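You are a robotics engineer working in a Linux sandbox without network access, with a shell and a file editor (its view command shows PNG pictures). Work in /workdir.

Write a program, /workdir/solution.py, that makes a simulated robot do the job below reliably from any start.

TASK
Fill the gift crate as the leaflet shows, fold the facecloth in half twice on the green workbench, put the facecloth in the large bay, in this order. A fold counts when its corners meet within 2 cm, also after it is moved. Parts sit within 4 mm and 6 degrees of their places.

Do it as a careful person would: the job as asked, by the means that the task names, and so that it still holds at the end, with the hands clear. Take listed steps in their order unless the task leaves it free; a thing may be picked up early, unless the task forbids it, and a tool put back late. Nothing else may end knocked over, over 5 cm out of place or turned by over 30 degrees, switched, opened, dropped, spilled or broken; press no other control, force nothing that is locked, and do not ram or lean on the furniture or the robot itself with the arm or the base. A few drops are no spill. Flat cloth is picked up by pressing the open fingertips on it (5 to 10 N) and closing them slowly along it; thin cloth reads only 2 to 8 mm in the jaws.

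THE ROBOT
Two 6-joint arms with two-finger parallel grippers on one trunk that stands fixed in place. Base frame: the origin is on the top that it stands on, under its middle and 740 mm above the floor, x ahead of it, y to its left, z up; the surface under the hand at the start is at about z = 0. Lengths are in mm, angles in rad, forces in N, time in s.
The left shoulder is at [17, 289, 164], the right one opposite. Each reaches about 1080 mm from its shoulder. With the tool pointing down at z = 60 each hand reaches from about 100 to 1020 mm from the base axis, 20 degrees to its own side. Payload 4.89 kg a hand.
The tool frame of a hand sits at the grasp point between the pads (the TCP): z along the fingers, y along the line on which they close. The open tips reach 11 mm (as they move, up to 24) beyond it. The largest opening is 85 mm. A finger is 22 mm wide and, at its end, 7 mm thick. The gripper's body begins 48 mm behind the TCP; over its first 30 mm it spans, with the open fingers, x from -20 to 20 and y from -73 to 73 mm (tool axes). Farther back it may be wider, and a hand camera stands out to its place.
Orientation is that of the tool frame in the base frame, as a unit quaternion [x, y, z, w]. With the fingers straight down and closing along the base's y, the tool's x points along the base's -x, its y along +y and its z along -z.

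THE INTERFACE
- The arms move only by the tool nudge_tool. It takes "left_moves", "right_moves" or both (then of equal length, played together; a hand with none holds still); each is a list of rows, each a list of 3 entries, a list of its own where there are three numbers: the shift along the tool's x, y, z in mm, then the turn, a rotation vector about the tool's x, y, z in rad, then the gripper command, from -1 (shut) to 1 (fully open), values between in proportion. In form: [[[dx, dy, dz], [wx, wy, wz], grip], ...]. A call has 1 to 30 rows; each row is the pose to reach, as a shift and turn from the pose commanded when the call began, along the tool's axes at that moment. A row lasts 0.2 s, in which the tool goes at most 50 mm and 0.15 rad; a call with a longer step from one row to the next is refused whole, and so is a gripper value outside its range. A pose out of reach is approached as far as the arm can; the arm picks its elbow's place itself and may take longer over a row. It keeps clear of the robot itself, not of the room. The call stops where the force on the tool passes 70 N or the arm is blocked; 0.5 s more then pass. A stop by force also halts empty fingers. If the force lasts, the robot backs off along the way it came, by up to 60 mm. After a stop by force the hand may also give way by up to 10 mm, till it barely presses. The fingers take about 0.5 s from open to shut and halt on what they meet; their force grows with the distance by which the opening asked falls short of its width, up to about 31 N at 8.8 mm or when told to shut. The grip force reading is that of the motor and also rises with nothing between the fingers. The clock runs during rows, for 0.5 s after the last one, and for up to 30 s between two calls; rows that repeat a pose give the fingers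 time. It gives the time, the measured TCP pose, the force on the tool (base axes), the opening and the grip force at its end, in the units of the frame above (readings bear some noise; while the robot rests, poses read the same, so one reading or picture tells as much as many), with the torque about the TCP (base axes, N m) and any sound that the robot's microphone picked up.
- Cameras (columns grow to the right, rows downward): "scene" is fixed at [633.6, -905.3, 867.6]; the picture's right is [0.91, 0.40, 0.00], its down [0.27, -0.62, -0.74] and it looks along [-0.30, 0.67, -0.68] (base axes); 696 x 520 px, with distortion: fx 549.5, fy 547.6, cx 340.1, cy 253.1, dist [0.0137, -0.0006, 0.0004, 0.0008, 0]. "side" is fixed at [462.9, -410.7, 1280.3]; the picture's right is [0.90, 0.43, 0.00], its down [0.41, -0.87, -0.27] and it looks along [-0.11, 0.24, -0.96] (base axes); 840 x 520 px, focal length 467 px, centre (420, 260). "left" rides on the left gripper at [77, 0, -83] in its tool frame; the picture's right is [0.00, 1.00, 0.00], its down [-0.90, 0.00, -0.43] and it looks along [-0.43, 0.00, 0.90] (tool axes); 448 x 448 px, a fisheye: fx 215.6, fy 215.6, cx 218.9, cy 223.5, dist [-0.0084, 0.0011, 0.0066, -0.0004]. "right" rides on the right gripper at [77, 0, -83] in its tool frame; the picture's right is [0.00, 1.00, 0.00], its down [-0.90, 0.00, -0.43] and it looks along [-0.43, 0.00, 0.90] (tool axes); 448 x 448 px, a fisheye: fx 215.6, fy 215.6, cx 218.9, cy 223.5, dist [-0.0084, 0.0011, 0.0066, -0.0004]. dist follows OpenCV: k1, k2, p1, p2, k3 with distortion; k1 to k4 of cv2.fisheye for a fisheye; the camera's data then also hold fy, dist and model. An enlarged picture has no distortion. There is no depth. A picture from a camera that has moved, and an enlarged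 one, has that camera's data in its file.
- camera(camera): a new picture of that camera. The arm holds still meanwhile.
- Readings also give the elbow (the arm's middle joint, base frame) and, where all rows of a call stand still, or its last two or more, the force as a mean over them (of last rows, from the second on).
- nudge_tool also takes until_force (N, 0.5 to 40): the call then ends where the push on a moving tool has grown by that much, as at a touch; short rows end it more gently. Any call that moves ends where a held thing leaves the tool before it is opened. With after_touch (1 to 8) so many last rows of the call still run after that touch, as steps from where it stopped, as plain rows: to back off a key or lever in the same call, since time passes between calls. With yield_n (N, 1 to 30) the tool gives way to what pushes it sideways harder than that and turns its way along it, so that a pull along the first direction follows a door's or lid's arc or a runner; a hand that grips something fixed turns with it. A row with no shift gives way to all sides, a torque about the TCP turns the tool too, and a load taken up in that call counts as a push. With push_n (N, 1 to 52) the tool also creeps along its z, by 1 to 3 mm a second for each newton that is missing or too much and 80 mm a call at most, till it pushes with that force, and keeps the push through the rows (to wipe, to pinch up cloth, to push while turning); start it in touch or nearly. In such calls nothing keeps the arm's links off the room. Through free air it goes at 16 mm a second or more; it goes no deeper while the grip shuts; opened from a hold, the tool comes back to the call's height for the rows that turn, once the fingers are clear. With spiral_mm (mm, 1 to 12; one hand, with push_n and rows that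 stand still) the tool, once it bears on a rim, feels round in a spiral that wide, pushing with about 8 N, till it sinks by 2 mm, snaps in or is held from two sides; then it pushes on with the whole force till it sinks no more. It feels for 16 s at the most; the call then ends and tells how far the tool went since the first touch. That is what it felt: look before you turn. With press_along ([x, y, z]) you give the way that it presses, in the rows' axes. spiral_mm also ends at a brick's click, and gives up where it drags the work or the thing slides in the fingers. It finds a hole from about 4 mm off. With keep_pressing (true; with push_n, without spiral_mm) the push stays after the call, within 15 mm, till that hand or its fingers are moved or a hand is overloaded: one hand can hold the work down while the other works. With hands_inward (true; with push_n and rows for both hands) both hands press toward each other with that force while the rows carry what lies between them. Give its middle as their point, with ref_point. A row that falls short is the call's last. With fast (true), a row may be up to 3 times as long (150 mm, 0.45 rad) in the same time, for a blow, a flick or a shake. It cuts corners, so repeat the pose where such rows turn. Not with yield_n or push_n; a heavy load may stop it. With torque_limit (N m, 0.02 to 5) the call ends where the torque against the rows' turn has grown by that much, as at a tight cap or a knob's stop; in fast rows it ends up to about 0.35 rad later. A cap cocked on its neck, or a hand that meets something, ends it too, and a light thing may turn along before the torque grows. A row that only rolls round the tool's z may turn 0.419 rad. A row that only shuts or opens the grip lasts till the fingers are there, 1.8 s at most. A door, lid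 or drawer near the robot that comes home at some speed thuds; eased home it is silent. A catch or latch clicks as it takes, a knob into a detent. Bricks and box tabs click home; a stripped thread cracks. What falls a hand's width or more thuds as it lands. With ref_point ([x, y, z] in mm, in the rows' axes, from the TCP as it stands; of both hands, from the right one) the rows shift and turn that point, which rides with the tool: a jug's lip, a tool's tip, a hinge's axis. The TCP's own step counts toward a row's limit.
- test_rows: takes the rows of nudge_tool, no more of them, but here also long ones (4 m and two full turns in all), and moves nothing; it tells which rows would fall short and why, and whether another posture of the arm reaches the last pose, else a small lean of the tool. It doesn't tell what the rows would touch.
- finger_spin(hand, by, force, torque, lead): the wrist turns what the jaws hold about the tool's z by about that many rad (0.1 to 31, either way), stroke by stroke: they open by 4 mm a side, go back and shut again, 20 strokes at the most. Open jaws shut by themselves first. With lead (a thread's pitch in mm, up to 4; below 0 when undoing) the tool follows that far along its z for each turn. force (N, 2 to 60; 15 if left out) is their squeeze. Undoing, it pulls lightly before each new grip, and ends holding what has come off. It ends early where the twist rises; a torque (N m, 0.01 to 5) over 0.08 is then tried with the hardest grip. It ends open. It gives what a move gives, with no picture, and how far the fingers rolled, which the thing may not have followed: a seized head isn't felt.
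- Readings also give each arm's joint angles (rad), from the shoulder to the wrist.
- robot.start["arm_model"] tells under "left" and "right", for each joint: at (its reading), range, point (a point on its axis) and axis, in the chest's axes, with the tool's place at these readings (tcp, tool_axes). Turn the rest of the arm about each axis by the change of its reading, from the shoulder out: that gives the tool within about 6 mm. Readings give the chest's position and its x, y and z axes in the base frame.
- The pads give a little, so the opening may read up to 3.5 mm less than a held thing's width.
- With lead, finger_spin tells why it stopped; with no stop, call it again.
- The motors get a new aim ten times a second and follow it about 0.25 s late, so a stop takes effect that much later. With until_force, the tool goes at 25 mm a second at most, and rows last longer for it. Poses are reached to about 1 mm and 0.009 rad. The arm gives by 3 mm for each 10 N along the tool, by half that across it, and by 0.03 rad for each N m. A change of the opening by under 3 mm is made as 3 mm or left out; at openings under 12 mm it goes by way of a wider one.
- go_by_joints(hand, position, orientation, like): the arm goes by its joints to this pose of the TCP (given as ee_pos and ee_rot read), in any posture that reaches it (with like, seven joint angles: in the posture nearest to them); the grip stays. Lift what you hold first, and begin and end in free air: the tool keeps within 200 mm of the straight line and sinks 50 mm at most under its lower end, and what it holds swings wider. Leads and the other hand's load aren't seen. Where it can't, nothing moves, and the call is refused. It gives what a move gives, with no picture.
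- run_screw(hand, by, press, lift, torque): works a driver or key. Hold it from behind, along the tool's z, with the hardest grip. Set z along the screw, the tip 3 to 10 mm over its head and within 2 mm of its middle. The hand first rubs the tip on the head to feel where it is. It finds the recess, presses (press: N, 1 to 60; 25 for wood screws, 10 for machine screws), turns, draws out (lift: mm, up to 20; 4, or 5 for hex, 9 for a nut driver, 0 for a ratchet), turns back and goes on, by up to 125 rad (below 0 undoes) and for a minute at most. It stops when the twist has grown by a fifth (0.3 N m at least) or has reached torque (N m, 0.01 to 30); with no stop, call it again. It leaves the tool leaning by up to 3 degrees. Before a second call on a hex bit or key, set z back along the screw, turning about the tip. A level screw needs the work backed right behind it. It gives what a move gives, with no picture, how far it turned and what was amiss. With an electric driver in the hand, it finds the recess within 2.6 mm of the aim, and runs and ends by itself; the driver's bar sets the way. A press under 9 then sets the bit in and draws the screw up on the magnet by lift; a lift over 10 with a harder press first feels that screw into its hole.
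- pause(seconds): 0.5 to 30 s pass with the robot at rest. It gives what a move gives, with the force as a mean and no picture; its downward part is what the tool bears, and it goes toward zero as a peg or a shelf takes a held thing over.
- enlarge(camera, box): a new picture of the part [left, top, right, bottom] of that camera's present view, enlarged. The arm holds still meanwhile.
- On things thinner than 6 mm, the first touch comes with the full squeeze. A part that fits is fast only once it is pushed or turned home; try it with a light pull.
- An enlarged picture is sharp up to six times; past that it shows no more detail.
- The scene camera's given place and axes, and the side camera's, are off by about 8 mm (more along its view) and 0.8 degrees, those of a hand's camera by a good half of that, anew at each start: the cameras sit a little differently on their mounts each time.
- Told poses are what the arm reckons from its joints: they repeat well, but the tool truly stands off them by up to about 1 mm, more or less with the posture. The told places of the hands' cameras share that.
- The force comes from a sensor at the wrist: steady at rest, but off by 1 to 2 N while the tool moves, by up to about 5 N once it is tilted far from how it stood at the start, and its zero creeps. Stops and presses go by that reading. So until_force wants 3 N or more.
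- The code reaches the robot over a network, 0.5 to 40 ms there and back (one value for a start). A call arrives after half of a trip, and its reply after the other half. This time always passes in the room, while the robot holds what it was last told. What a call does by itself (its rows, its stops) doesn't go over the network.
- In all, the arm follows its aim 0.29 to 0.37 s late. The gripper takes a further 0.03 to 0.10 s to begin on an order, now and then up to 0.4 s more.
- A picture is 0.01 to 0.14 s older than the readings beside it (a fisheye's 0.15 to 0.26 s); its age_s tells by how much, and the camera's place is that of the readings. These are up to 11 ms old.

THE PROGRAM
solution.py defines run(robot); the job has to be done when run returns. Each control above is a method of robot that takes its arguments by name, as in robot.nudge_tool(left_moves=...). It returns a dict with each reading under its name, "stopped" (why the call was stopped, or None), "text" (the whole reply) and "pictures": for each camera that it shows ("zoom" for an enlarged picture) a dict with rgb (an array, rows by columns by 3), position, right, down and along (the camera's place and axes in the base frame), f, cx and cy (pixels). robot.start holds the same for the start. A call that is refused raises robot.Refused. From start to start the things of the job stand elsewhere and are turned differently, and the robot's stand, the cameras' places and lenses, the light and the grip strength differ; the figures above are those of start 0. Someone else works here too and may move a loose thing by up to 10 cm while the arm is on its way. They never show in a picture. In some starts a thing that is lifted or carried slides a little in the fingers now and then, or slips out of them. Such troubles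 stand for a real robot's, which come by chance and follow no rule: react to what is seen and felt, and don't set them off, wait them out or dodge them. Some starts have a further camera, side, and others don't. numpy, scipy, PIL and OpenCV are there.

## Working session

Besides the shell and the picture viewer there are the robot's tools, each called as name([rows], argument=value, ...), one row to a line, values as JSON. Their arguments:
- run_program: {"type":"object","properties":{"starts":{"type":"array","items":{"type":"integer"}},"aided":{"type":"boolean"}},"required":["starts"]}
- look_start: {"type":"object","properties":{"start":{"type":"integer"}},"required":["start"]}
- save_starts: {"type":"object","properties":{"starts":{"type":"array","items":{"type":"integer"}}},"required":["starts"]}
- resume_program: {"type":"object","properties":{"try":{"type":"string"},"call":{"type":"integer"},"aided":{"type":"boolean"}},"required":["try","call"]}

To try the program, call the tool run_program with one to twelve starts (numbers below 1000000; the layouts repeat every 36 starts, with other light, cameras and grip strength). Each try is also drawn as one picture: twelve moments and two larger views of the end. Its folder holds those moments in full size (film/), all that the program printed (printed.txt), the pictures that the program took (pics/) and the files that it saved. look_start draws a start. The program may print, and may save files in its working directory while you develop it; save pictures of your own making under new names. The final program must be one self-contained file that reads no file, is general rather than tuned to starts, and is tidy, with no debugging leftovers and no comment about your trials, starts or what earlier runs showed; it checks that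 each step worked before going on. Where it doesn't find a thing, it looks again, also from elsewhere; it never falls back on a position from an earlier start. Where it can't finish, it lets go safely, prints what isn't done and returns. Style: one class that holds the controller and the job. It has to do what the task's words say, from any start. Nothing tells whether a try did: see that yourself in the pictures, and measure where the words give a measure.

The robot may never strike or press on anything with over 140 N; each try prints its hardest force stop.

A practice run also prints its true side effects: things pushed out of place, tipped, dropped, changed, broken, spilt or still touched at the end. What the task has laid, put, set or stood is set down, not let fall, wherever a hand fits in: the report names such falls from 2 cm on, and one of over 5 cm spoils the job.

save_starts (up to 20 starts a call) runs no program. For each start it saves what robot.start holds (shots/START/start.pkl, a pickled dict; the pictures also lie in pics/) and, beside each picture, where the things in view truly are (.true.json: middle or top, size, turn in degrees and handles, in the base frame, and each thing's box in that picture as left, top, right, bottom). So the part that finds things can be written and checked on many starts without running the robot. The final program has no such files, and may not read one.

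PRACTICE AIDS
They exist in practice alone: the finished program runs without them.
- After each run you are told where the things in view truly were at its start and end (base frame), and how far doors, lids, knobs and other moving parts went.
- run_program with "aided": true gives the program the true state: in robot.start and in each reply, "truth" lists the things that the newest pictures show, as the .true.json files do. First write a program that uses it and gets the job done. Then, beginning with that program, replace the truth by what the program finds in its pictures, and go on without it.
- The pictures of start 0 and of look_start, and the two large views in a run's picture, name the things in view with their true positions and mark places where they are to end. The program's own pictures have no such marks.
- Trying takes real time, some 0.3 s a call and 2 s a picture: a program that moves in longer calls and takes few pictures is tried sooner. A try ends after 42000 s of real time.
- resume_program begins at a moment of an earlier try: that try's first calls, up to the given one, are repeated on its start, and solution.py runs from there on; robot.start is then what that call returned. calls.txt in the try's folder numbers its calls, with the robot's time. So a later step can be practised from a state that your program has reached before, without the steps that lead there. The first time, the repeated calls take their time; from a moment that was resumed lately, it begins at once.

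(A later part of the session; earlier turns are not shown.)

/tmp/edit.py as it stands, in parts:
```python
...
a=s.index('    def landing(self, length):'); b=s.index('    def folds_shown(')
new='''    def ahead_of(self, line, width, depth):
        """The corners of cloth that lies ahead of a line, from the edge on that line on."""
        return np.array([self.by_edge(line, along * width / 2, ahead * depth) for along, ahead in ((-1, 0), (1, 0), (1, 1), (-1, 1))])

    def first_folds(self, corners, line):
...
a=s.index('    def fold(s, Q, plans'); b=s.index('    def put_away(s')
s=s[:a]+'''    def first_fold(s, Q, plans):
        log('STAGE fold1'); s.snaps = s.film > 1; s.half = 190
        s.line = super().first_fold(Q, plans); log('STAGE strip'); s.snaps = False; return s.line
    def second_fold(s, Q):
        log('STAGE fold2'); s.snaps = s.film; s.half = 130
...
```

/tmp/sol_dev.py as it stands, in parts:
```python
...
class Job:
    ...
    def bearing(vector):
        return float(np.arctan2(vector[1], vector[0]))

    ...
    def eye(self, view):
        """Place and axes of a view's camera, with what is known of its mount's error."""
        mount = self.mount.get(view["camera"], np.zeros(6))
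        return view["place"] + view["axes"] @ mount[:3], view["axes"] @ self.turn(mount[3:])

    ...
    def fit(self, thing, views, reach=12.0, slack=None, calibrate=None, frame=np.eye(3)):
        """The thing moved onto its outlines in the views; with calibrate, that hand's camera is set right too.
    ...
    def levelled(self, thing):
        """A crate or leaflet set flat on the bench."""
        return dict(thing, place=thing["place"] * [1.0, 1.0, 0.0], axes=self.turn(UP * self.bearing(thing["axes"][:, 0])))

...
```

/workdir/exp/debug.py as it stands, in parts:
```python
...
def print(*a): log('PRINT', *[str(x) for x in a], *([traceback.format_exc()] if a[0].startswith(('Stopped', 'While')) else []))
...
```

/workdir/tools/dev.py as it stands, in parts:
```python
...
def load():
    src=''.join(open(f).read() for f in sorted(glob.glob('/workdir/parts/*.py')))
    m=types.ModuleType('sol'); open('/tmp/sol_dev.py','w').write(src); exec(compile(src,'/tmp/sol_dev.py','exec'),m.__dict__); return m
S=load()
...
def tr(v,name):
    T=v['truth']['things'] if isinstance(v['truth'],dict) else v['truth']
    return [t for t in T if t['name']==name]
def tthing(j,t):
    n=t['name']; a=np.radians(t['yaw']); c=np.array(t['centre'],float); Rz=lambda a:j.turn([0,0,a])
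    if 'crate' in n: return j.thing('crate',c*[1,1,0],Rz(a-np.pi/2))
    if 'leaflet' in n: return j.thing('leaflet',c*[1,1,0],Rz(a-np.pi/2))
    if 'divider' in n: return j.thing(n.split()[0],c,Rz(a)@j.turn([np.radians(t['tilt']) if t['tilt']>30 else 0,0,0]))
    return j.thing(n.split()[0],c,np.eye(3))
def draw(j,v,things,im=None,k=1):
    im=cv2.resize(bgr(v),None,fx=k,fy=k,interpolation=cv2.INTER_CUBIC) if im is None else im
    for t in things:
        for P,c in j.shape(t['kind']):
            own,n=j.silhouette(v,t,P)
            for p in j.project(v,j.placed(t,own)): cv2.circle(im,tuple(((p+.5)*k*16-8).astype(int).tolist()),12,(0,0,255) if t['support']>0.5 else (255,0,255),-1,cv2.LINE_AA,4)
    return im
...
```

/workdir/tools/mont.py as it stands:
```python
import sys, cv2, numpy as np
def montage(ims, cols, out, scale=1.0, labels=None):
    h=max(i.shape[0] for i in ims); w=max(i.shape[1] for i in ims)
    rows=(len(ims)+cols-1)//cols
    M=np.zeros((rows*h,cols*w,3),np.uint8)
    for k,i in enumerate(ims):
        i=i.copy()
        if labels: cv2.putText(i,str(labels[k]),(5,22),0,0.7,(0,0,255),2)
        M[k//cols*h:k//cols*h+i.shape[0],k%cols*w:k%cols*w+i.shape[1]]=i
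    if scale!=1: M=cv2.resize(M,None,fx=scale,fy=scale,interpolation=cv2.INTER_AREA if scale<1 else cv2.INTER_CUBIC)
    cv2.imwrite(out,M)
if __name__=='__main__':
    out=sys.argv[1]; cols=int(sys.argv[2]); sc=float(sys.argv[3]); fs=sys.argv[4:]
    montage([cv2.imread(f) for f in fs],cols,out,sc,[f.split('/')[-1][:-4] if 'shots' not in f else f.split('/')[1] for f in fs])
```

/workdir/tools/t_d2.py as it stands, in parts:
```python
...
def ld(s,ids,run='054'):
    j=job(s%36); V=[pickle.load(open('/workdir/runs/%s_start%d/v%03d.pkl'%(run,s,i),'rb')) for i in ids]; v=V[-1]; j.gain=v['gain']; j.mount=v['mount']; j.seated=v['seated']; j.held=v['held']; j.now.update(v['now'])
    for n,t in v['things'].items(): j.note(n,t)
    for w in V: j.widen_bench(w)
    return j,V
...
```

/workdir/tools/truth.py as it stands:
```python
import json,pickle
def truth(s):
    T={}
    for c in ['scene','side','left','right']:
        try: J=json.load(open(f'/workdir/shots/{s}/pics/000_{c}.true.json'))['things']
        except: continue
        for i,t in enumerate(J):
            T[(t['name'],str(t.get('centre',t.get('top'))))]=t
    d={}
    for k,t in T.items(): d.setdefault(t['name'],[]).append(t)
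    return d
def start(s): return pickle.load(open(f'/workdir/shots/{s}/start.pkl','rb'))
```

```bash
cd /workdir; cat parts/20_camera.py parts/25_fit.py; cat tools/t_d2.py | head -40
```

```text
    # ------------------------------------------------------------------ cameras

    def lens_in_tool(self, hand):
        """The told place and axes of a hand's camera in its tool frame."""
        place, axes = self.tool(hand)
        view = self.as_view(self.start["pictures"][hand], hand)
        return axes.T @ (view["place"] - place), axes.T @ view["axes"]

    @staticmethod
    def as_view(picture, camera):
        axes = Rotation.from_matrix(np.array([picture["right"], picture["down"], picture["along"]]).T).as_matrix()
        return {"rgb": np.asarray(picture["rgb"]), "camera": camera, "axes": axes,
                "place": np.array(picture["position"], float), "model": picture.get("model"),
                "f": np.array([picture["f"], picture.get("fy", picture["f"])]),
                "middle": np.array([picture["cx"], picture["cy"]]) - 0.5, "dist": picture.get("dist")}

    def eye(self, view):
        """Place and axes of a view's camera, with what is known of its mount's error."""
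        mount = self.mount.get(view["camera"], np.zeros(6))
        return view["place"] + view["axes"] @ mount[:3], view["axes"] @ self.turn(mount[3:])

    def project(self, view, points):
        """Pixels of points; those behind the camera come to lie far outside the picture."""
        place, axes = self.eye(view)
        local = (np.asarray(points, float) - place) @ axes
        depth = np.maximum(local[..., 2:], 1e-3)
        flat = local[..., :2] / depth
        if view["model"] == "fisheye":
            radius = np.maximum(np.linalg.norm(flat, axis=-1, keepdims=True), 1e-9)
            angle = np.arctan(radius)
            flat = flat / radius * angle * np.polyval([*view["dist"][::-1], 1.0], angle**2)
        return np.clip(view["middle"] + view["f"] * flat, -1e4, 1e4)

    def rays(self, view, pixels):
        flat = (np.asarray(pixels, float) - view["middle"]) / view["f"]
        if view["model"] == "fisheye":
            radius = np.maximum(np.linalg.norm(flat, axis=-1, keepdims=True), 1e-9)
            angle = radius / np.polyval([*view["dist"][::-1], 1.0], radius**2)
            flat = flat / radius * np.tan(np.minimum(angle, 1.5))
        return np.concatenate([flat, np.ones_like(flat[..., :1])], axis=-1) @ self.eye(view)[1].T

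    def on_level(self, view, pixels, z):
        """Where the rays of these pixels meet the level z."""
        place, rays = self.eye(view)[0], self.rays(view, pixels)
        return place + rays * ((z - place[2]) / np.minimum(rays[..., 2:], -1e-3))

    @staticmethod
    def sample(image, pixels, outside=0.0):
        """Bilinear values of an image at any array of pixels."""
        flat = np.asarray(pixels, np.float32).reshape(-1, 2)
        padded = np.zeros((-(-len(flat) // 1024) * 1024, 2), np.float32)
        padded[:len(flat)] = flat
        values = cv2.remap(image, padded.reshape(-1, 1024, 2), None, cv2.INTER_LINEAR, borderValue=(outside,) * 4)
        return values.reshape((-1,) + image.shape[2:])[:len(flat)].reshape(np.shape(pixels)[:-1] + image.shape[2:])

    def look(self, hand, points=None, margin=0.0):
        """A picture of a hand's camera: the whole view, or enlarged to these points and a margin round them."""
        if points is None:
            view = self.as_view(self.call("camera", camera=hand)["pictures"][hand], hand)
        else:
            view = self.as_view(self.call("enlarge", camera=hand, box=self.box_round(hand, points, margin))
                                ["pictures"]["zoom"], hand)
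        view["tool"], view["gap"] = self.tool(hand), self.opening(hand)
        return view

    def lens_view(self, hand, place, axes):
        """What is known of a hand camera's view, were the tool to stand there."""
        return dict(self.as_view(self.start["pictures"][hand], hand), place=place + axes @ self.lens[hand][0],
                    axes=axes @ self.lens[hand][1], tool=(place, axes), gap=self.gap[hand])

    def box_round(self, hand, points, margin):
        lens = self.lens_view(hand, *self.tool(hand))
        place, axes = self.eye(lens)
        around = np.atleast_2d(points)[:, None, :] + margin * np.r_[np.eye(3), -np.eye(3)]
        local = (around.reshape(-1, 3) - place) @ axes
        flat = local[:, :2] / np.maximum(local[:, 2:], 1.0)
        half = np.clip(np.ptp(flat, axis=0).max() / 2, 0.14, 1.1)
        middle = np.clip((flat.min(axis=0) + flat.max(axis=0)) / 2, half - [1.3, 1.5], [1.3, 1.5] - half)
        corners = np.array([[*(middle + half * np.array(signs)), 1.0] for signs in itertools.product((-1, 1), repeat=2)])
        pixels = self.project(lens, place + corners @ axes.T)
        box = [pixels[:2, 0].max(), pixels[::2, 1].max(), pixels[2:, 0].min(), pixels[1::2, 1].min()]
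        return [int(np.clip(round(value), 0, lens["rgb"].shape[0])) for value in box]

    def over(self, hand, point, height, yaw=0.0, pitch=0.0):
        """The pose with the camera this high over a point; a pitch turns the camera towards straight down."""
        pose = self.at(point, height, yaw, self.lean_to(-self.heading(yaw), pitch))
        return self.shifted(pose, -self.axes(pose) @ self.lens[hand][0])

    def vantage(self, hand, eyes, points, yaws=None, beside=()):
        """A pose with the camera at one of the eyes that sees the points and keeps clear, also of these poses of the other arm."""
        points, best = np.atleast_2d(points), (-np.inf, None)
        for rank, eye in enumerate(np.asarray(eyes, float)):
            sight = self.unit(points.mean(axis=0) - eye)
            lean = self.lean_to(sight, np.arccos(-sight[2])) if yaws is None else (0.0, 0.0)
            for yaw in np.arange(0.0, 2 * np.pi, np.pi / 4) if yaws is None else yaws:
                pose = self.at(eye, None, yaw, lean)
                pose = self.unwound(hand, self.shifted(pose, -self.axes(pose) @ self.lens[hand][0]))
                room = self.clearance(hand, pose)
                if room > 5.0:
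                    room = min([room] + [self.arms_apart({hand: pose, self.other(hand): other}) - 20.0 for other in beside])
                    seen = self.visible(self.lens_view(hand, pose[:3], self.axes(pose)), points).mean()
                    merit = min(room, 35.0) + 80.0 * seen - 2.0 * abs(pose[5] - self.pose(hand)[5]) - abs(self.twist(hand, pose)) - 3.0 * rank
                    if room > 5.0 and merit > best[0]:
                        best = (merit, pose)
        return best[1]

    def look_from(self, hand, eyes, points, margin, yaws=None):
        """An enlarged view of points from one of the eyes, as a list: empty if the hand can't get to any."""
        pose = self.vantage(hand, eyes, points, yaws)
        if pose is None:
            return []
        try:
            self.travel(hand, pose, gap=FULL_GAP)
        except RuntimeError:
            return []
        return [self.look(hand, points, margin)]

    # ------------------------------------------------------------------ colours

    def balance(self, view):
        """Take a camera's colour cast from the green of the bench."""
        logs = np.log(cv2.GaussianBlur(view["rgb"].astype(np.float32), (0, 0), 0.8) + 8.0)
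        red, blue = logs[..., 0] - logs[..., 1], logs[..., 2] - logs[..., 1]
        green = (abs(red + 0.27) < 0.18) & (abs(blue + 0.16) < 0.28) & (logs[..., 1] > 4.55)
        if green.mean() > 0.02:
            self.gain[view["camera"]] = np.exp([-0.23 - np.median(red[green]), 0.0, -0.14 - np.median(blue[green])])

    @staticmethod
    def ramp(values, low, high):
        return np.clip((values - low) / (high - low), 0.0, 1.0)

    def shade(self, view, colour):
        """Per pixel, from 0 to 1, how well it matches a colour."""
        if "hsv" not in view:
            view["smooth"] = cv2.GaussianBlur(view["rgb"].astype(np.float32), (0, 0), 0.7)
            balanced = view["smooth"] * (self.gain[view["camera"]] / 255.0).astype(np.float32)
            view["hsv"] = cv2.split(cv2.cvtColor(balanced, cv2.COLOR_RGB2HSV))
        if colour not in view:
            hue, saturation, value = view["hsv"]
            middle, spread, least = COLOURS[colour]
            if colour in ("wood", "brown"):
                hue = hue - 4.0 * self.ramp(saturation, 0.6, 1.0)
            if colour == "brown":
                hue = hue - np.clip(hue - middle, 0.0, 8.0 * self.ramp(value, 0.36, 0.2))
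            match = self.ramp(abs(self.wrap(hue, middle, 360.0) - middle), spread + 2.0, spread - 2.0)
            match = match * self.ramp(saturation, least - 0.05, least + 0.05) * self.ramp(value, 0.05, 0.13)
            if colour == "white":
                match = self.ramp(saturation, 0.27, 0.19) * self.ramp(value, 0.3, 0.45)
            elif colour == "orange":
                match = match * self.ramp(saturation + value, 1.3, 1.42)
            elif colour == "brown":
                match = match * self.ramp(saturation + value, 1.48, 1.36)
            view[colour] = match.astype(np.float32)
        return view[colour]

    # ------------------------------------------------------------------ fitting shapes to pictures

    @staticmethod
    def box(half, middle=(0.0, 0.0, 0.0)):
        return np.array(list(itertools.product((-1.0, 1.0), repeat=3))) * half + middle

    @staticmethod
    def rings(profile):
        angles = np.linspace(0.0, 2 * np.pi, 36, endpoint=False)
        return np.concatenate([np.c_[radius * np.cos(angles), radius * np.sin(angles), np.full(36, z)]
                               for z, radius in profile])

    def shape(self, kind):
        """A thing as convex solids in its own frame, each with its colour."""
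        if kind == "crate":
            return [(self.box(CRATE_HALF, (0.0, 0.0, CRATE_HALF[2])), "wood")]
        if kind == "leaflet":
            return [(np.array([[x, y, z] for x, z in LEAFLET_FACE for y in (-LEAFLET_HALF, LEAFLET_HALF)]), "white")]
        if kind in DIVIDERS:
            return [(self.box(DIVIDERS[kind]), "brown")]
        radius, shoulder, neck, cap_radius, height = BOTTLES[kind]
        neck_radius = min(cap_radius, radius - 4.0) - 1.0
        body = [(0.0, radius - 1.5), (1.5, radius), (shoulder, radius),
                ((shoulder + neck) / 2, 0.6 * radius + 0.4 * neck_radius), (neck, neck_radius)]
        cap = [(neck, cap_radius), (height - 0.8, cap_radius), (height, cap_radius - 0.8)]
        return [(self.rings(body) - UP * height / 2, kind), (self.rings(cap) - UP * height / 2, "white")]

    def thing(self, kind, place, axes):
        return {"kind": kind, "place": np.array(place, float), "axes": np.array(axes, float), "support": 0.0}

    @staticmethod
    def placed(thing, points):
        return thing["place"] + np.asarray(points, float) @ thing["axes"].T

    def corners(self, thing):
        return self.placed(thing, np.concatenate([points for points, _ in self.shape(thing["kind"])]))

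    def visible(self, view, points):
        """Which points lie inside the picture and are not hidden by the gripper."""
        pixels = self.project(view, points)
        seen = np.all((pixels > 3.0) & (pixels < np.array(view["rgb"].shape[1::-1]) - 4.0), axis=-1)
        place, axes = view["tool"]
        origin, ways = (self.eye(view)[0] - place) @ axes, (points - self.eye(view)[0]) @ axes + 1e-9
        for middle, half in self.hand_boxes(view["gap"]):
            cuts = (np.array([np.subtract(middle, half) - 3.0, np.add(middle, half) + 3.0]) - origin) / ways[..., None, :]
            enter, leave = cuts.min(axis=-2).max(axis=-1), cuts.max(axis=-2).min(axis=-1)
            seen &= (enter > leave) | (enter > 1.0) | (leave < 0.0)
        return seen

    def silhouette(self, view, thing, points):
        """Points along the outline of a solid, in its own frame, with the outward normals in the picture."""
        pixels = self.project(view, self.placed(thing, points))
        hull = cv2.convexHull(pixels.astype(np.float32), returnPoints=False)[:, 0]
        starts, ends = points[hull], points[np.roll(hull, -1)]
        lengths = np.linalg.norm(ends - starts, axis=1)
        counts = np.where(lengths > 6.0, np.ceil(np.sqrt(lengths) * 2.5), np.where(lengths > 3.7, 4, 1)).astype(int)
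        edges = np.repeat(np.arange(len(hull)), counts)
        shares = np.concatenate([(np.arange(count) + 1.0) / (count + 1.0) for count in counts])[:, None]
        own = starts[edges] + shares * (ends - starts)[edges]
        along = (self.project(view, self.placed(thing, own + 0.01 * (ends - starts)[edges]))
                 - self.project(view, self.placed(thing, own)))
        normals = along[:, ::-1] * [1.0, -1.0] / np.maximum(np.linalg.norm(along, axis=1, keepdims=True), 1e-9)
        return own, normals

    def find_edges(self, view, thing, reach):
        """For points of a thing's outline the nearby edges in a picture, as far as reach to either side."""
        solids, found = self.shape(thing["kind"]), []
        scale = np.linalg.norm(thing["place"] - self.eye(view)[0]) / view["f"][0]
        offsets = np.arange(-np.ceil(reach / scale) - 4.0, np.ceil(reach / scale) + 4.1, 0.5)
        for index, (points, colour) in enumerate(solids):
            own, normals = self.silhouette(view, thing, points)
            pixels = self.project(view, self.placed(thing, own))
            keep = self.visible(view, self.placed(thing, own)) & (self.placed(thing, own)[:, 2] > thing.get("hidden below", -np.inf))
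            if len(solids) > 1:
                cover = cv2.convexHull(self.project(view, self.placed(thing, solids[1 - index][0])).astype(np.float32))
                covered = np.array([cv2.pointPolygonTest(cover, pixel, True) > -1.5 for pixel in pixels.tolist()])
                cap_in_front = (self.eye(view)[0] - thing["place"]) @ thing["axes"][:, 2] > solids[1][0][:, 2].min()
                keep &= ~covered | (cap_in_front and index == 1)
            if not keep.any():
                continue
            own, normals, pixels = own[keep], normals[keep], pixels[keep]
            lines = pixels[:, None] + offsets[:, None] * normals[:, None]
            match = ndimage.uniform_filter1d(self.sample(self.shade(view, colour), lines), 4, axis=1)
            slope = np.linalg.norm(ndimage.gaussian_filter1d(self.sample(view["smooth"], lines), 1.2, axis=1, order=1), axis=2)
            dark = self.ramp(self.sample(view["hsv"][2], lines), 0.3, 0.18)
            slope = slope + 40.0 * dark * np.maximum(-ndimage.gaussian_filter1d(match, 1.2, axis=1, order=1), 0.0)
            inside = np.maximum(match[:, 4:-12], match[:, 1:-15])
            step = inside * (1.0 - (0.4 if colour == "white" else 0.9) * match[:, 14:-2])
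            peak = (slope[:, 8:-8] >= slope[:, 7:-9]) & (slope[:, 8:-8] >= slope[:, 9:-7])
            score = step * np.sqrt(np.minimum(slope[:, 8:-8] / 8.0, 1.0)) * (0.3 + 0.7 * peak)
            best = (score * (1.0 - 0.35 * abs(offsets[8:-8]) / offsets[-9])).argmax(axis=1)
            rows = np.arange(len(best))
            before, top, after = (slope[rows, best + 8 + k] for k in (-1, 0, 1))
            shift = offsets[best + 8] + np.clip(0.25 * (after - before) / np.maximum(2 * top - before - after, 1e-3), -0.25, 0.25)
            found.append((own, normals, pixels + shift[:, None] * normals, score[rows, best], shift))
        if not found:
            return None
        own, normals, targets, weights, shifts = (np.concatenate(column) for column in zip(*found))
        return {"view": view, "own": own, "normals": normals, "targets": targets, "weights": weights,
                "shifts": shifts, "scale": scale}

    def fit(self, thing, views, reach=12.0, slack=None, calibrate=None, frame=np.eye(3)):
        """The thing moved onto its outlines in the views; with calibrate, that hand's camera is set right too.

        slack tells how freely it may shift along and turn about the axes of the frame.
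        Its support is the share of the outline that lies on a matching edge.
        """
        slack = np.r_[SLACK_FREE if slack is None else slack, 0.4, MOUNT_SLACK if calibrate else []]
        values = np.r_[np.zeros(7), self.mount[calibrate] if calibrate else []]
        moved = dict(thing)

        def misses(values, edges):
            moved.update(place=thing["place"] + frame @ values[:3], axes=self.turn(frame @ values[3:6]) @ thing["axes"])
            if calibrate:
                self.mount[calibrate] = values[7:]
            return np.concatenate([(np.sum((self.project(e["view"], self.placed(moved, e["own"])) - e["targets"])
                                           * e["normals"], axis=1) + values[6]) * e["scale"] for e in edges])

        while True:
            edges = [e for e in (self.find_edges(view, moved, reach) for view in views) if e]
            if not edges:
                return dict(thing, support=0.0)
            if reach < 1.0:
                break
            trust = np.concatenate([self.ramp(e["weights"], 0.1, 0.6) / (0.3 + e["scale"] + reach / 4)**2 for e in edges])
            steps = np.diag(np.minimum(slack, 1.0) * 1e-3)
            slopes = np.array([(misses(values + step, edges) - misses(values - step, edges)) / (2 * step.max()) for step in steps]).T
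            for _ in range(4):
                miss = misses(values, edges)
                weights = trust / (1.0 + (miss / (0.15 + reach / 5))**2)
                values = values - np.linalg.solve(slopes.T @ (weights[:, None] * slopes) + np.diag(slack**-2.0),
                                                  slopes.T @ (weights * miss) + values / slack**2)
            misses(values, edges)
            reach *= 0.65
        good = np.concatenate([(e["weights"] > 0.3) & (abs(e["shifts"]) < 0.8 + 0.6 / e["scale"]) for e in edges])
        return dict(moved, support=good.sum() / (len(good) + 4.0), swell=values[6])
from dev import *
def ld(s,ids,run='054'):
    j=job(s%36); V=[pickle.load(open('/workdir/runs/%s_start%d/v%03d.pkl'%(run,s,i),'rb')) for i in ids]; v=V[-1]; j.gain=v['gain']; j.mount=v['mount']; j.seated=v['seated']; j.held=v['held']; j.now.update(v['now'])
    for n,t in v['things'].items(): j.note(n,t)
    for w in V: j.widen_bench(w)
    return j,V
if __name__=='__main__':
    j,V=ld(27,(14,15,16))
    for g in j.divider_guesses(V):
        f=j.fit(g,V,9.); print(g['kind'],g['place'],g['axes'][:,0],'ov %.2f'%j.overlap(g,V),'->',f['place'],'sup %.2f ov %.2f'%(f['support'],j.overlap(f,V)),j.rests(f))
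    for s,ids in ((61,(49,50)),(20,(22,23)),(27,(28,29)),(13,(25,26))):
        j,V=ld(s,ids); c=j.things['crate']['place']
        print(s,[ (v['camera'],(j.eye(v)[0]-c).round(),v['tag'][-10:]) for v in V])
    j,V=ld(20,(23,)); v=V[0]; j.shade(v,'brown'); H=np.dstack(v['hsv'])
    for p in ((232,150),(240,190),(250,230),(258,260),(225,120),(300,380),(200,400)): print(p,H[p[1],p[0]])
    j,V=ld(20,(22,)); v=V[0]; j.shade(v,'brown'); H=np.dstack(v['hsv'])
    for p in ((232,100),(232,250),(200,420),(150,410),(260,400)): print(p,H[p[1],p[0]])
```

```bash
cd /workdir/tools; cat dev.py | head -40; cat > t_cal.py <<'E'
from t_d2 import *
import sys
np.set_printoptions(precision=3,suppress=True,linewidth=160)
for ids in ((2,3,4,5,6),(8,9,10,11,12),(14,15,16,17,18)):
    j,V=ld(20,ids,'055')
    print([ (j.eye(v)[0]-j.things['crate']['place']).round() for v in V], [v.get('tag') for v in V][:1])
    j.mount['left']=np.zeros(6)
    c=j.fit(j.levelled(j.things['crate']),V,20.,S.SLACK_LEVEL,calibrate='left')
    print(c['place'],c['support'],j.mount['left'],[round(j.fit(c,[v],1.5,S.SLACK_LEVEL)['support'],2) for v in V])
E
python3 t_cal.py; ls ../runs/055_start20
```

```text
import sys,pickle,glob,types,numpy as np,cv2
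sys.path.insert(0,'/workdir/tools')
from truth import *
from mont import montage
np.set_printoptions(precision=2,suppress=True,linewidth=170)
def load():
    src=''.join(open(f).read() for f in sorted(glob.glob('/workdir/parts/*.py')))
    m=types.ModuleType('sol'); open('/tmp/sol_dev.py','w').write(src); exec(compile(src,'/tmp/sol_dev.py','exec'),m.__dict__); return m
S=load()
class Fake:
    def __init__(s,n): s.start=start(n)
def job(n=0): return S.Job(Fake(n))
def views(run): return [pickle.load(open(f,'rb')) for f in sorted(glob.glob(run+'/v*.pkl'))]
def bgr(v): return np.ascontiguousarray(v['rgb'][:,:,::-1])
def tr(v,name):
    T=v['truth']['things'] if isinstance(v['truth'],dict) else v['truth']
    return [t for t in T if t['name']==name]
def tthing(j,t):
    n=t['name']; a=np.radians(t['yaw']); c=np.array(t['centre'],float); Rz=lambda a:j.turn([0,0,a])
    if 'crate' in n: return j.thing('crate',c*[1,1,0],Rz(a-np.pi/2))
    if 'leaflet' in n: return j.thing('leaflet',c*[1,1,0],Rz(a-np.pi/2))
    if 'divider' in n: return j.thing(n.split()[0],c,Rz(a)@j.turn([np.radians(t['tilt']) if t['tilt']>30 else 0,0,0]))
    return j.thing(n.split()[0],c,np.eye(3))
def draw(j,v,things,im=None,k=1):
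    im=cv2.resize(bgr(v),None,fx=k,fy=k,interpolation=cv2.INTER_CUBIC) if im is None else im
    for t in things:
        for P,c in j.shape(t['kind']):
            own,n=j.silhouette(v,t,P)
            for p in j.project(v,j.placed(t,own)): cv2.circle(im,tuple(((p+.5)*k*16-8).astype(int).tolist()),12,(0,0,255) if t['support']>0.5 else (255,0,255),-1,cv2.LINE_AA,4)
    return im
def calibrated(s,run):
    j=job(s); V=views(run); T=pickle.load(open(run+'/truth.pkl','rb')); out={}
    for h in ('left','right'):
        j.balance(j.as_view(start(s)['pictures'][h],h))
        W=[v for v in V if v['camera']==h and v['tag']=='crate']
        if W: out[h]=j.fit(tthing(j,[t for t in T if 'crate' in t['name']][0]),W,14,S.SLACK_LEVEL,h)
    return j,V,T,out
[array([-30., 150., 470.]), array([ 68.,   2., 269.]), array([  9.,  31., 261.]), array([ -0.,   0., 264.]), array([ 10.,  41., 380.])] ['calibrate']
[505.832 -54.332   0.   ] 0.6423444976076556 [ 3.231  1.383  3.971  0.013 -0.003  0.007] [np.float64(0.7), np.float64(0.45), np.float64(0.79), np.float64(0.98), np.float64(0.98)]
[array([-29., 151., 470.]), array([ 69.,   1., 270.]), array([  9.,  30., 260.]), array([  0.,   1., 265.]), array([ 11.,  41., 380.])] ['calibrate']
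[506.458 -54.332   0.   ] 0.7604790419161677 [ 4.1   -1.501  1.885  0.001  0.003 -0.016] [np.float64(0.74), np.float64(0.47), np.float64(0.93), np.float64(0.98), np.float64(0.98)]
[array([-29., 150., 470.]), array([ 69.,   1., 270.]), array([  9.,  31., 259.]), array([  1.,  -0., 265.]), array([  9.,  40., 380.])] ['calibrate']
[506.243 -54.688   0.   ] 0.6730769230769231 [ 5.458 -0.025  2.65   0.004 -0.004 -0.011] [np.float64(0.27), np.float64(0.98), np.float64(0.95), np.float64(0.74), np.float64(0.98)]
calls.txt
film
film.png
log.txt
pics
printed.txt
solution.py
start.pkl
state000.pkl
state003.pkl
v001.pkl
v002.pkl
v003.pkl
v004.pkl
v005.pkl
v006.pkl
v007.pkl
v008.pkl
v009.pkl
v010.pkl
v011.pkl
v012.pkl
v013.pkl
v014.pkl
v015.pkl
v016.pkl
v017.pkl
v018.pkl
v019.pkl
```

```bash
cd /workdir/tools; cat > t_cal2.py <<'E'
from t_d2 import *
j,V=ld(20,(8,9,10,11,12),'055')
j.mount['left']=np.zeros(6)
c=j.fit(j.levelled(j.things['crate']),V,20.,S.SLACK_LEVEL,calibrate='left')
ims=[draw(j,v,[c]) for v in V]
ims=[cv2.resize(i,(520,520)) for i in ims]
cv2.imwrite('../view/a.png',np.vstack([np.hstack(ims[:3]),np.hstack(ims[3:]+[ims[0]*0])]))
E
rm -f ../view/a.png; python3 t_cal2.py
```

```text
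(no output)
```

View /workdir/view/a.png

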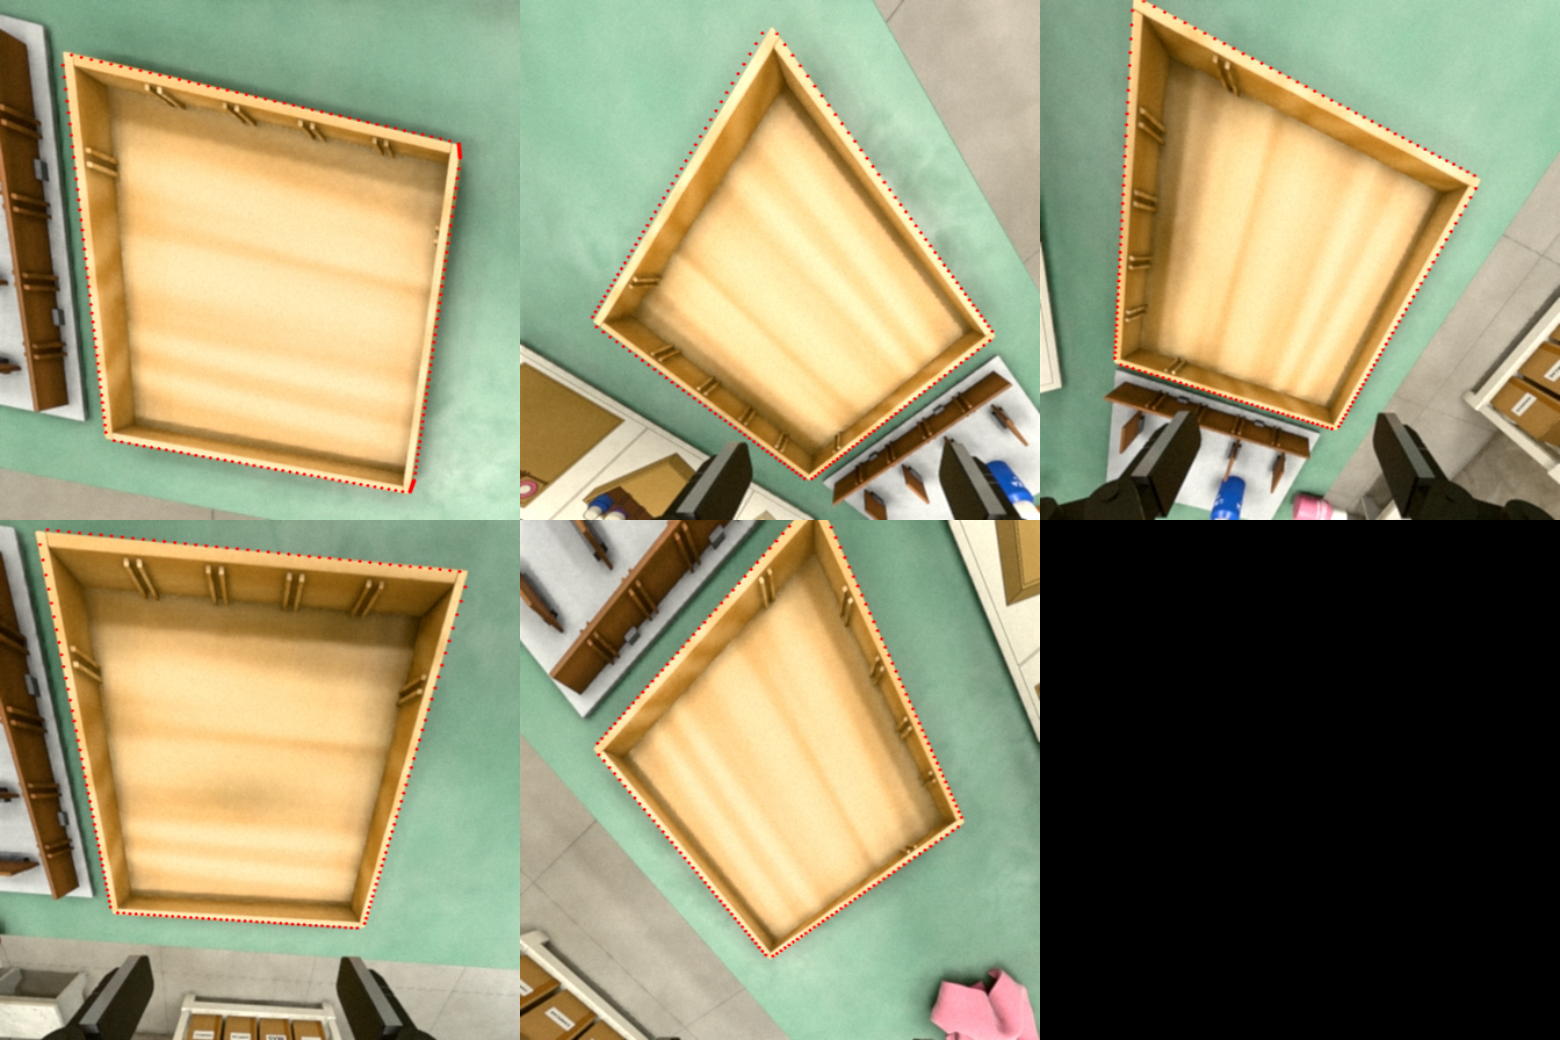

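```bash
cd /workdir/tools; head -20 ../runs/055_start20/calls.txt | cut -c1-150; ls ../runs | grep start20; cat > t_cal3.py <<'E'
from t_d2 import *
np.set_printoptions(precision=3,suppress=True,linewidth=160)
for run,ids in (('055',(2,3,4,5,6)),('055',(8,9,10,11,12)),('054',(2,3,4,5,6,7))):
    j,V=ld(20,ids,run)
    for v in V:
        T=tthing(j,tr(v,'gift crate')[0] if tr(v,'gift crate') else [t for t in v['truth'] if 'crate' in t['name']][0])
        j.mount['left']=np.array([4.1,-1.5,1.9,0.001,0.003,-0.016])
        c=j.fit(T,[v],10.,S.SLACK_LEVEL)
        print(run,v['tag'],v['tool'][0],np.array(v['now']['left_joint angles']),c['place'],'%.4f %.2f'%(j.bearing(c['axes'][:,0]),c['support']),v['now']['time_s'])
E
python3 t_cal3.py
```

```text
1 1.5 s nudge_tool
2 2.8 s nudge_tool
3 2.8 s camera
4 7.1 s nudge_tool
5 7.1 s enlarge
6 11.6 s nudge_tool
7 13.5 s nudge_tool
8 13.5 s enlarge
9 16.4 s nudge_tool
10 16.4 s enlarge
11 19.3 s nudge_tool
12 19.3 s enlarge
13 22.2 s nudge_tool
14 22.2 s enlarge
15 24.1 s nudge_tool
16 24.1 s enlarge
17 28.1 s nudge_tool
18 28.1 s enlarge
19 32.6 s nudge_tool
20 34.6 s nudge_tool
008_start20
054_start20
055_start20
055 calibrate [545.3  98.9 390.3] [0.351 0.187 0.    1.253 1.433 1.567 0.515] [511.498 -55.398  -0.   ] 0.0311 0.86 7.1
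055 calibrate [ 515.7 -118.5  191. ] [ 0.675  0.525  0.     1.299  1.822  1.564 -1.648] [506.205 -54.826  -0.   ] 0.0281 0.98 13.5
055 calibrate [ 537.5 -104.5  181.5] [ 0.644  0.541  0.     1.3    1.841  1.574 -0.559] [506.091 -54.171   0.   ] 0.0270 0.79 16.4
055 calibrate [576.4 -57.2 185.3] [0.555 0.525 0.    1.314 1.838 1.571 0.634] [505.624 -54.684  -0.   ] 0.0367 0.98 19.3
055 calibrate [554.4  40.4 301.1] [0.438 0.281 0.    1.365 1.644 1.571 1.4  ] [506.127 -52.425   0.   ] 0.0398 0.98 22.2
055 calibrate [551.8 113.  390.1] [0.323 0.18  0.    1.262 1.438 1.564 0.517] [506.658 -54.547   0.   ] 0.0222 0.74 28.1
055 calibrate [ 522.9 -108.1  189.6] [ 0.66   0.517  0.     1.318  1.84   1.573 -1.662] [507.694 -55.638  -0.   ] 0.0284 0.60 34.6
055 calibrate [542.9 -94.  180. ] [ 0.625  0.532  0.     1.318  1.85   1.569 -0.576] [506.336 -54.492   0.   ] 0.0271 0.93 37.5
055 calibrate [583.  -45.6 185.1] [0.534 0.517 0.    1.332 1.848 1.569 0.618] [506.747 -54.659   0.   ] 0.0371 0.98 40.4
055 calibrate [561.2  51.4 299.8] [0.414 0.279 0.    1.368 1.646 1.564 1.372] [506.487 -54.157   0.   ] 0.0327 0.98 43.3
054 calibrate [546.7  97.8 391. ] [0.353 0.192 0.    1.244 1.431 1.571 0.511] [513.029 -55.734  -0.   ] 0.0277 0.85 7.2
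054 calibrate [ 518.  -118.7  191.8] [ 0.675  0.532  0.     1.286  1.812  1.571 -1.646] [506.714 -54.936  -0.   ] 0.0288 0.98 13.7
054 calibrate [ 537.8 -105.2  181.3] [ 0.642  0.543  0.     1.3    1.843  1.569 -0.56 ] [505.933 -54.304  -0.   ] 0.0271 0.78 16.6
054 calibrate [577.6 -57.4 186.3] [0.553 0.524 0.    1.316 1.841 1.569 0.639] [506.032 -54.768   0.   ] 0.0354 0.98 19.5
054 calibrate [555.3  38.6 301.8] [0.44  0.286 0.    1.356 1.641 1.571 1.398] [507.117 -54.008   0.   ] 0.0367 0.98 22.4
054 measure_leaflet [459.5  -6.7 458. ] [0.482 0.517 0.    0.579 0.665 1.323 1.216] [495.839 -53.337   0.   ] 0.0318 0.95 24.3
```

```bash
cd /workdir; ls runs/055_start20/pics | head -8; cat runs/055_start20/pics/005*.json | head -c 900; echo; for s in 20 21 10 18 1 31 38 28 36 27 16 61; do echo -n "$s: "; grep -ho '"age_s": *[0-9.]*' runs/055_start$s/pics/*zoom*.json | head -5 | cut -d: -f2 | tr '\n' ' '; echo; done; cat exp/debug.py | head -60
```

```text
000_left.json
000_left.png
000_right.json
000_right.png
000_scene.json
000_scene.png
000_side.json
000_side.png

20:  0.246  0.24  0.246  0.242  0.238 
21:  0.255  0.236  0.251  0.232  0.237 
10:  0.184  0.188  0.188  0.188  0.164 
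18:  0.174  0.169  0.181  0.17  0.182 
1:  0.227  0.241  0.245  0.238  0.218 
31:  0.211  0.227  0.227  0.203  0.227 
38:  0.167  0.198  0.175  0.194  0.181 
28:  0.187  0.18  0.202  0.181  0.203 
36:  0.238  0.252  0.249  0.234  0.238 
27:  0.223  0.246  0.235  0.244  0.233 
16:  0.186  0.207  0.21  0.202  0.184 
61:  0.203  0.202  0.206  0.208  0.211 


import pickle, builtins, traceback, time, functools
_f = open('log.txt', 'w') if __name__ != 'solution' else None
def fmt(x):
    if isinstance(x, (np.ndarray, float, np.floating)): return np.round(x, 2).tolist()
    if isinstance(x, dict) and 'place' in x and 'kind' in x:
        return '%s@%s z%s yaw%.1f sup%.2f' % (x['kind'], np.round(x['place'], 1).tolist(), np.round(x['axes'][:, 2], 3).tolist(), np.degrees(np.arctan2(x['axes'][1, 0], x['axes'][0, 0])), x['support'])
    if isinstance(x, (list, tuple)) and len(x) < 8: return [fmt(y) for y in x]
    if isinstance(x, (str, int, bool, type(None), np.bool_)): return x
    return '..'
def log(*a): builtins.print(*[fmt(x) for x in a], file=_f, flush=True)
def print(*a): log('PRINT', *[str(x) for x in a], *([traceback.format_exc()] if a[0].startswith(('Stopped', 'While')) else []))
class Dbg(Job):
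    def __init__(s, robot):
        s.n = 0; s.calls = 0; s.truth = robot.start.get('truth'); s.tag = ''; s.depth = 0; s.stack = []
        super().__init__(robot)
        pickle.dump(robot.start, open('start.pkl', 'wb'))
    @classmethod
    def resume(cls, robot):
        import base64, zlib
        _, STATE, par = min(STATES, key=lambda v: abs(v[0] - robot.start['time_s'])); globals().update(par); log('PARAM', str(par))
        s = cls.__new__(cls); s.__dict__.update(pickle.loads(zlib.decompress(base64.b64decode(STATE))))
        s.robot = robot; s.n = 0; s.truth = robot.start.get('truth'); s.tag = ''; s.depth = 0; s.stack = []
        s.now.update(robot.start)
        return s
    def call(s, name, **a):
        r = super().call(name, **a); s.calls += 1
        if r.get('truth'): s.truth = r['truth']
        if r['stopped']: log('  ' * s.depth, 'STOP', s.calls, r['stopped'][r['stopped'].find(':') + 1:][:50], *[x for h in HANDS if h + '_moves' in a for x in (s.pose(h), r[h + '_force'])])
        for l in r['text'].split('\n'):
            if 'reach' in l and name == 'nudge_tool': log('SHORT', s.calls, l[:260], s.pose('left'), s.pose('right'))
            if 'sound' in l or 'hear' in l or 'thud' in l: log('SOUND', s.calls, l)
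        return r
    def th(s, name):
        T = (s.truth['things'] if isinstance(s.truth, dict) else s.truth) or []
        return [t for t in T if name in t['name']]
    def look(s, hand, points=None, margin=0.0):
        v = super().look(hand, points, margin); s.n += 1
        v['id'] = s.n
        pickle.dump(dict(v, truth=s.truth, mount=dict(s.mount), gain=dict(s.gain), call=s.calls, tag=s.tag or '/'.join(s.stack), things=dict(s.things), held={h: s.held[h] and dict(s.held[h]) for h in HANDS}, seated=list(s.seated), now={k: x for k, x in s.now.items() if k not in ('pictures', 'truth')}), open('v%03d.pkl' % s.n, 'wb'))
        return v
    def note(s, name, thing):
        if thing and not (s.stack and s.stack[-1] in ('make_room', 'slide_leaflet')):
            T = sorted(s.th(thing['kind']), key=lambda t: np.linalg.norm(np.array(t['centre']) - thing['place']))[:1]
            log('  ' * s.depth, 'note v%d' % s.n, name, thing, *['TRUE %s yaw %s tilt %s' % (t['centre'], t.get('yaw'), t.get('tilt')) for t in T])
        super().note(name, thing)
    def note_carried(s, hand, thing):
        T = sorted(s.th(thing['kind']), key=lambda t: np.linalg.norm(np.array(t['centre']) - thing['place']))[:1]
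        log('  ' * s.depth, 'carried v%d' % s.n, thing, 'moved', thing['place'] - s.carried(hand)['place'], 'gap', s.opening(hand), *['TRUE %s yaw %s tilt %s' % (t['centre'], t.get('yaw'), t.get('tilt')) for t in T])
        super().note_carried(hand, thing)
    def set_gap(s, hands, gap, rows=1, **o):
        r = super().set_gap(hands, gap, rows, **o)
        if gap > 0 and getattr(s, 'snaps', 0) and rows > 2: s.snap('open')
        if gap == 0: log('  ' * s.depth, 'shut', *[x for h in ([hands] if isinstance(hands, str) else hands) for x in (s.pose(h), s.opening(h), r[h + '_force'])])
        return r
    def show(s, h, *a): log(s.calls, s.now['time_s'], *a, h, s.pose(h), s.now[h + '_force'], s.opening(h), s.now[h + '_grip_force'])
    def save(s):
        pickle.dump({k: ({a: x for a, x in v.items() if a not in ('pictures', 'truth')} if k == 'now' else v) for k, v in s.__dict__.items() if k not in ('robot', 'start', 'n', 'calls', 'truth', 'tag', 'depth', 'stack')}, open('state%03d.pkl' % s.calls, 'wb'))
def traced(name):cat: 'runs/055_start20/pics/005*.json': No such file or directory
```

```bash
cd /workdir/tools; cat > t_cal4.py <<'E'
from t_d2 import *
import os
np.set_printoptions(precision=2,suppress=True,linewidth=160)
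for s in (20,21,36,27,18,10):
    V=[pickle.load(open(f,'rb')) for f in sorted(glob.glob('/workdir/runs/055_start%d/v0[01]*.pkl'%s))]
    ids=[v['id'] for v in V if v['tag']=='calibrate' and v['camera']=='left'][:6]
    j,V=ld(s,ids,'055'); j.mount['left']=np.zeros(6)
    c=j.fit(j.levelled(j.things['crate']),V,20.,S.SLACK_LEVEL,calibrate='left')
    print(s,'sup %.2f'%c['support'])
    for v in V:
        f=j.fit(c,[v],8.,(30,30,30,1e-4,1e-4,.3))
        print('   ',v['id'],f['place']-c['place'],'%.4f %.2f'%(j.bearing(f['axes'][:,0])-j.bearing(c['axes'][:,0]),f['support']))
E
python3 t_cal4.py
```

```text
20 sup 0.67
    2 [ 4.64 -0.56 -1.15] 0.0002 0.95
    3 [ 0.26  0.62 -1.43] -0.0011 0.98
    4 [0.27 0.58 0.4 ] -0.0014 0.80
    5 [0.03 0.04 0.28] 0.0062 0.98
    6 [0.26 2.01 1.17] 0.0096 0.98
    8 [-0.05  0.15  0.19] -0.0069 0.74
21 sup 0.81
    2 [-0.15 -1.97 -3.09] -0.0008 0.97
    3 [ 0.63  1.1  -2.65] -0.0028 0.97
    4 [-0.34  0.11 -0.93] -0.0042 0.98
    5 [-0.06 -0.06 -0.32] 0.0020 0.98
    6 [-0.44  0.42 -0.23] 0.0051 0.98
36 sup 0.80
    2 [-0.   -1.09 -2.36] -0.0013 0.98
    3 [ 0.46  0.15 -1.62] -0.0002 0.98
    4 [-0.28  0.33 -1.42] -0.0025 0.97
    5 [-0.06  0.08 -0.57] 0.0009 0.98
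    6 [-1.42  0.36 -0.31] 0.0010 0.98
27 sup 0.64
    2 [ 8.29 -1.18  0.  ] -0.0069 0.56
    3 [ 0.45 -0.71 -0.85] 0.0018 0.97
    4 [ 0.15 -0.28  0.97] -0.0000 0.97
    5 [ 0.07 -0.38  1.78] 0.0120 0.97
    6 [1.06 0.28 2.24] 0.0119 0.97
    8 [-0.95 -0.08  2.4 ] -0.0099 0.94
18 sup 0.96
    2 [-0.04 -0.8  -1.41] 0.0001 0.98
    3 [ 0.07  0.18 -0.39] -0.0000 0.98
    4 [-0.17 -0.11 -0.39] -0.0006 0.97
    5 [-0.1   0.31 -0.3 ] 0.0001 0.98
    6 [-0.31 -0.13  0.6 ] 0.0013 0.98
10 sup 0.87
    2 [-0.04 -0.99 -2.02] -0.0001 0.98
    3 [ 0.1   0.63 -1.57] 0.0003 0.97
    4 [-0.12 -0.71 -0.71] -0.0010 0.98
    5 [-0.25  0.14 -0.84] -0.0003 0.98
    6 [-0.69 -0.11 -0.39] 0.0019 0.98
```

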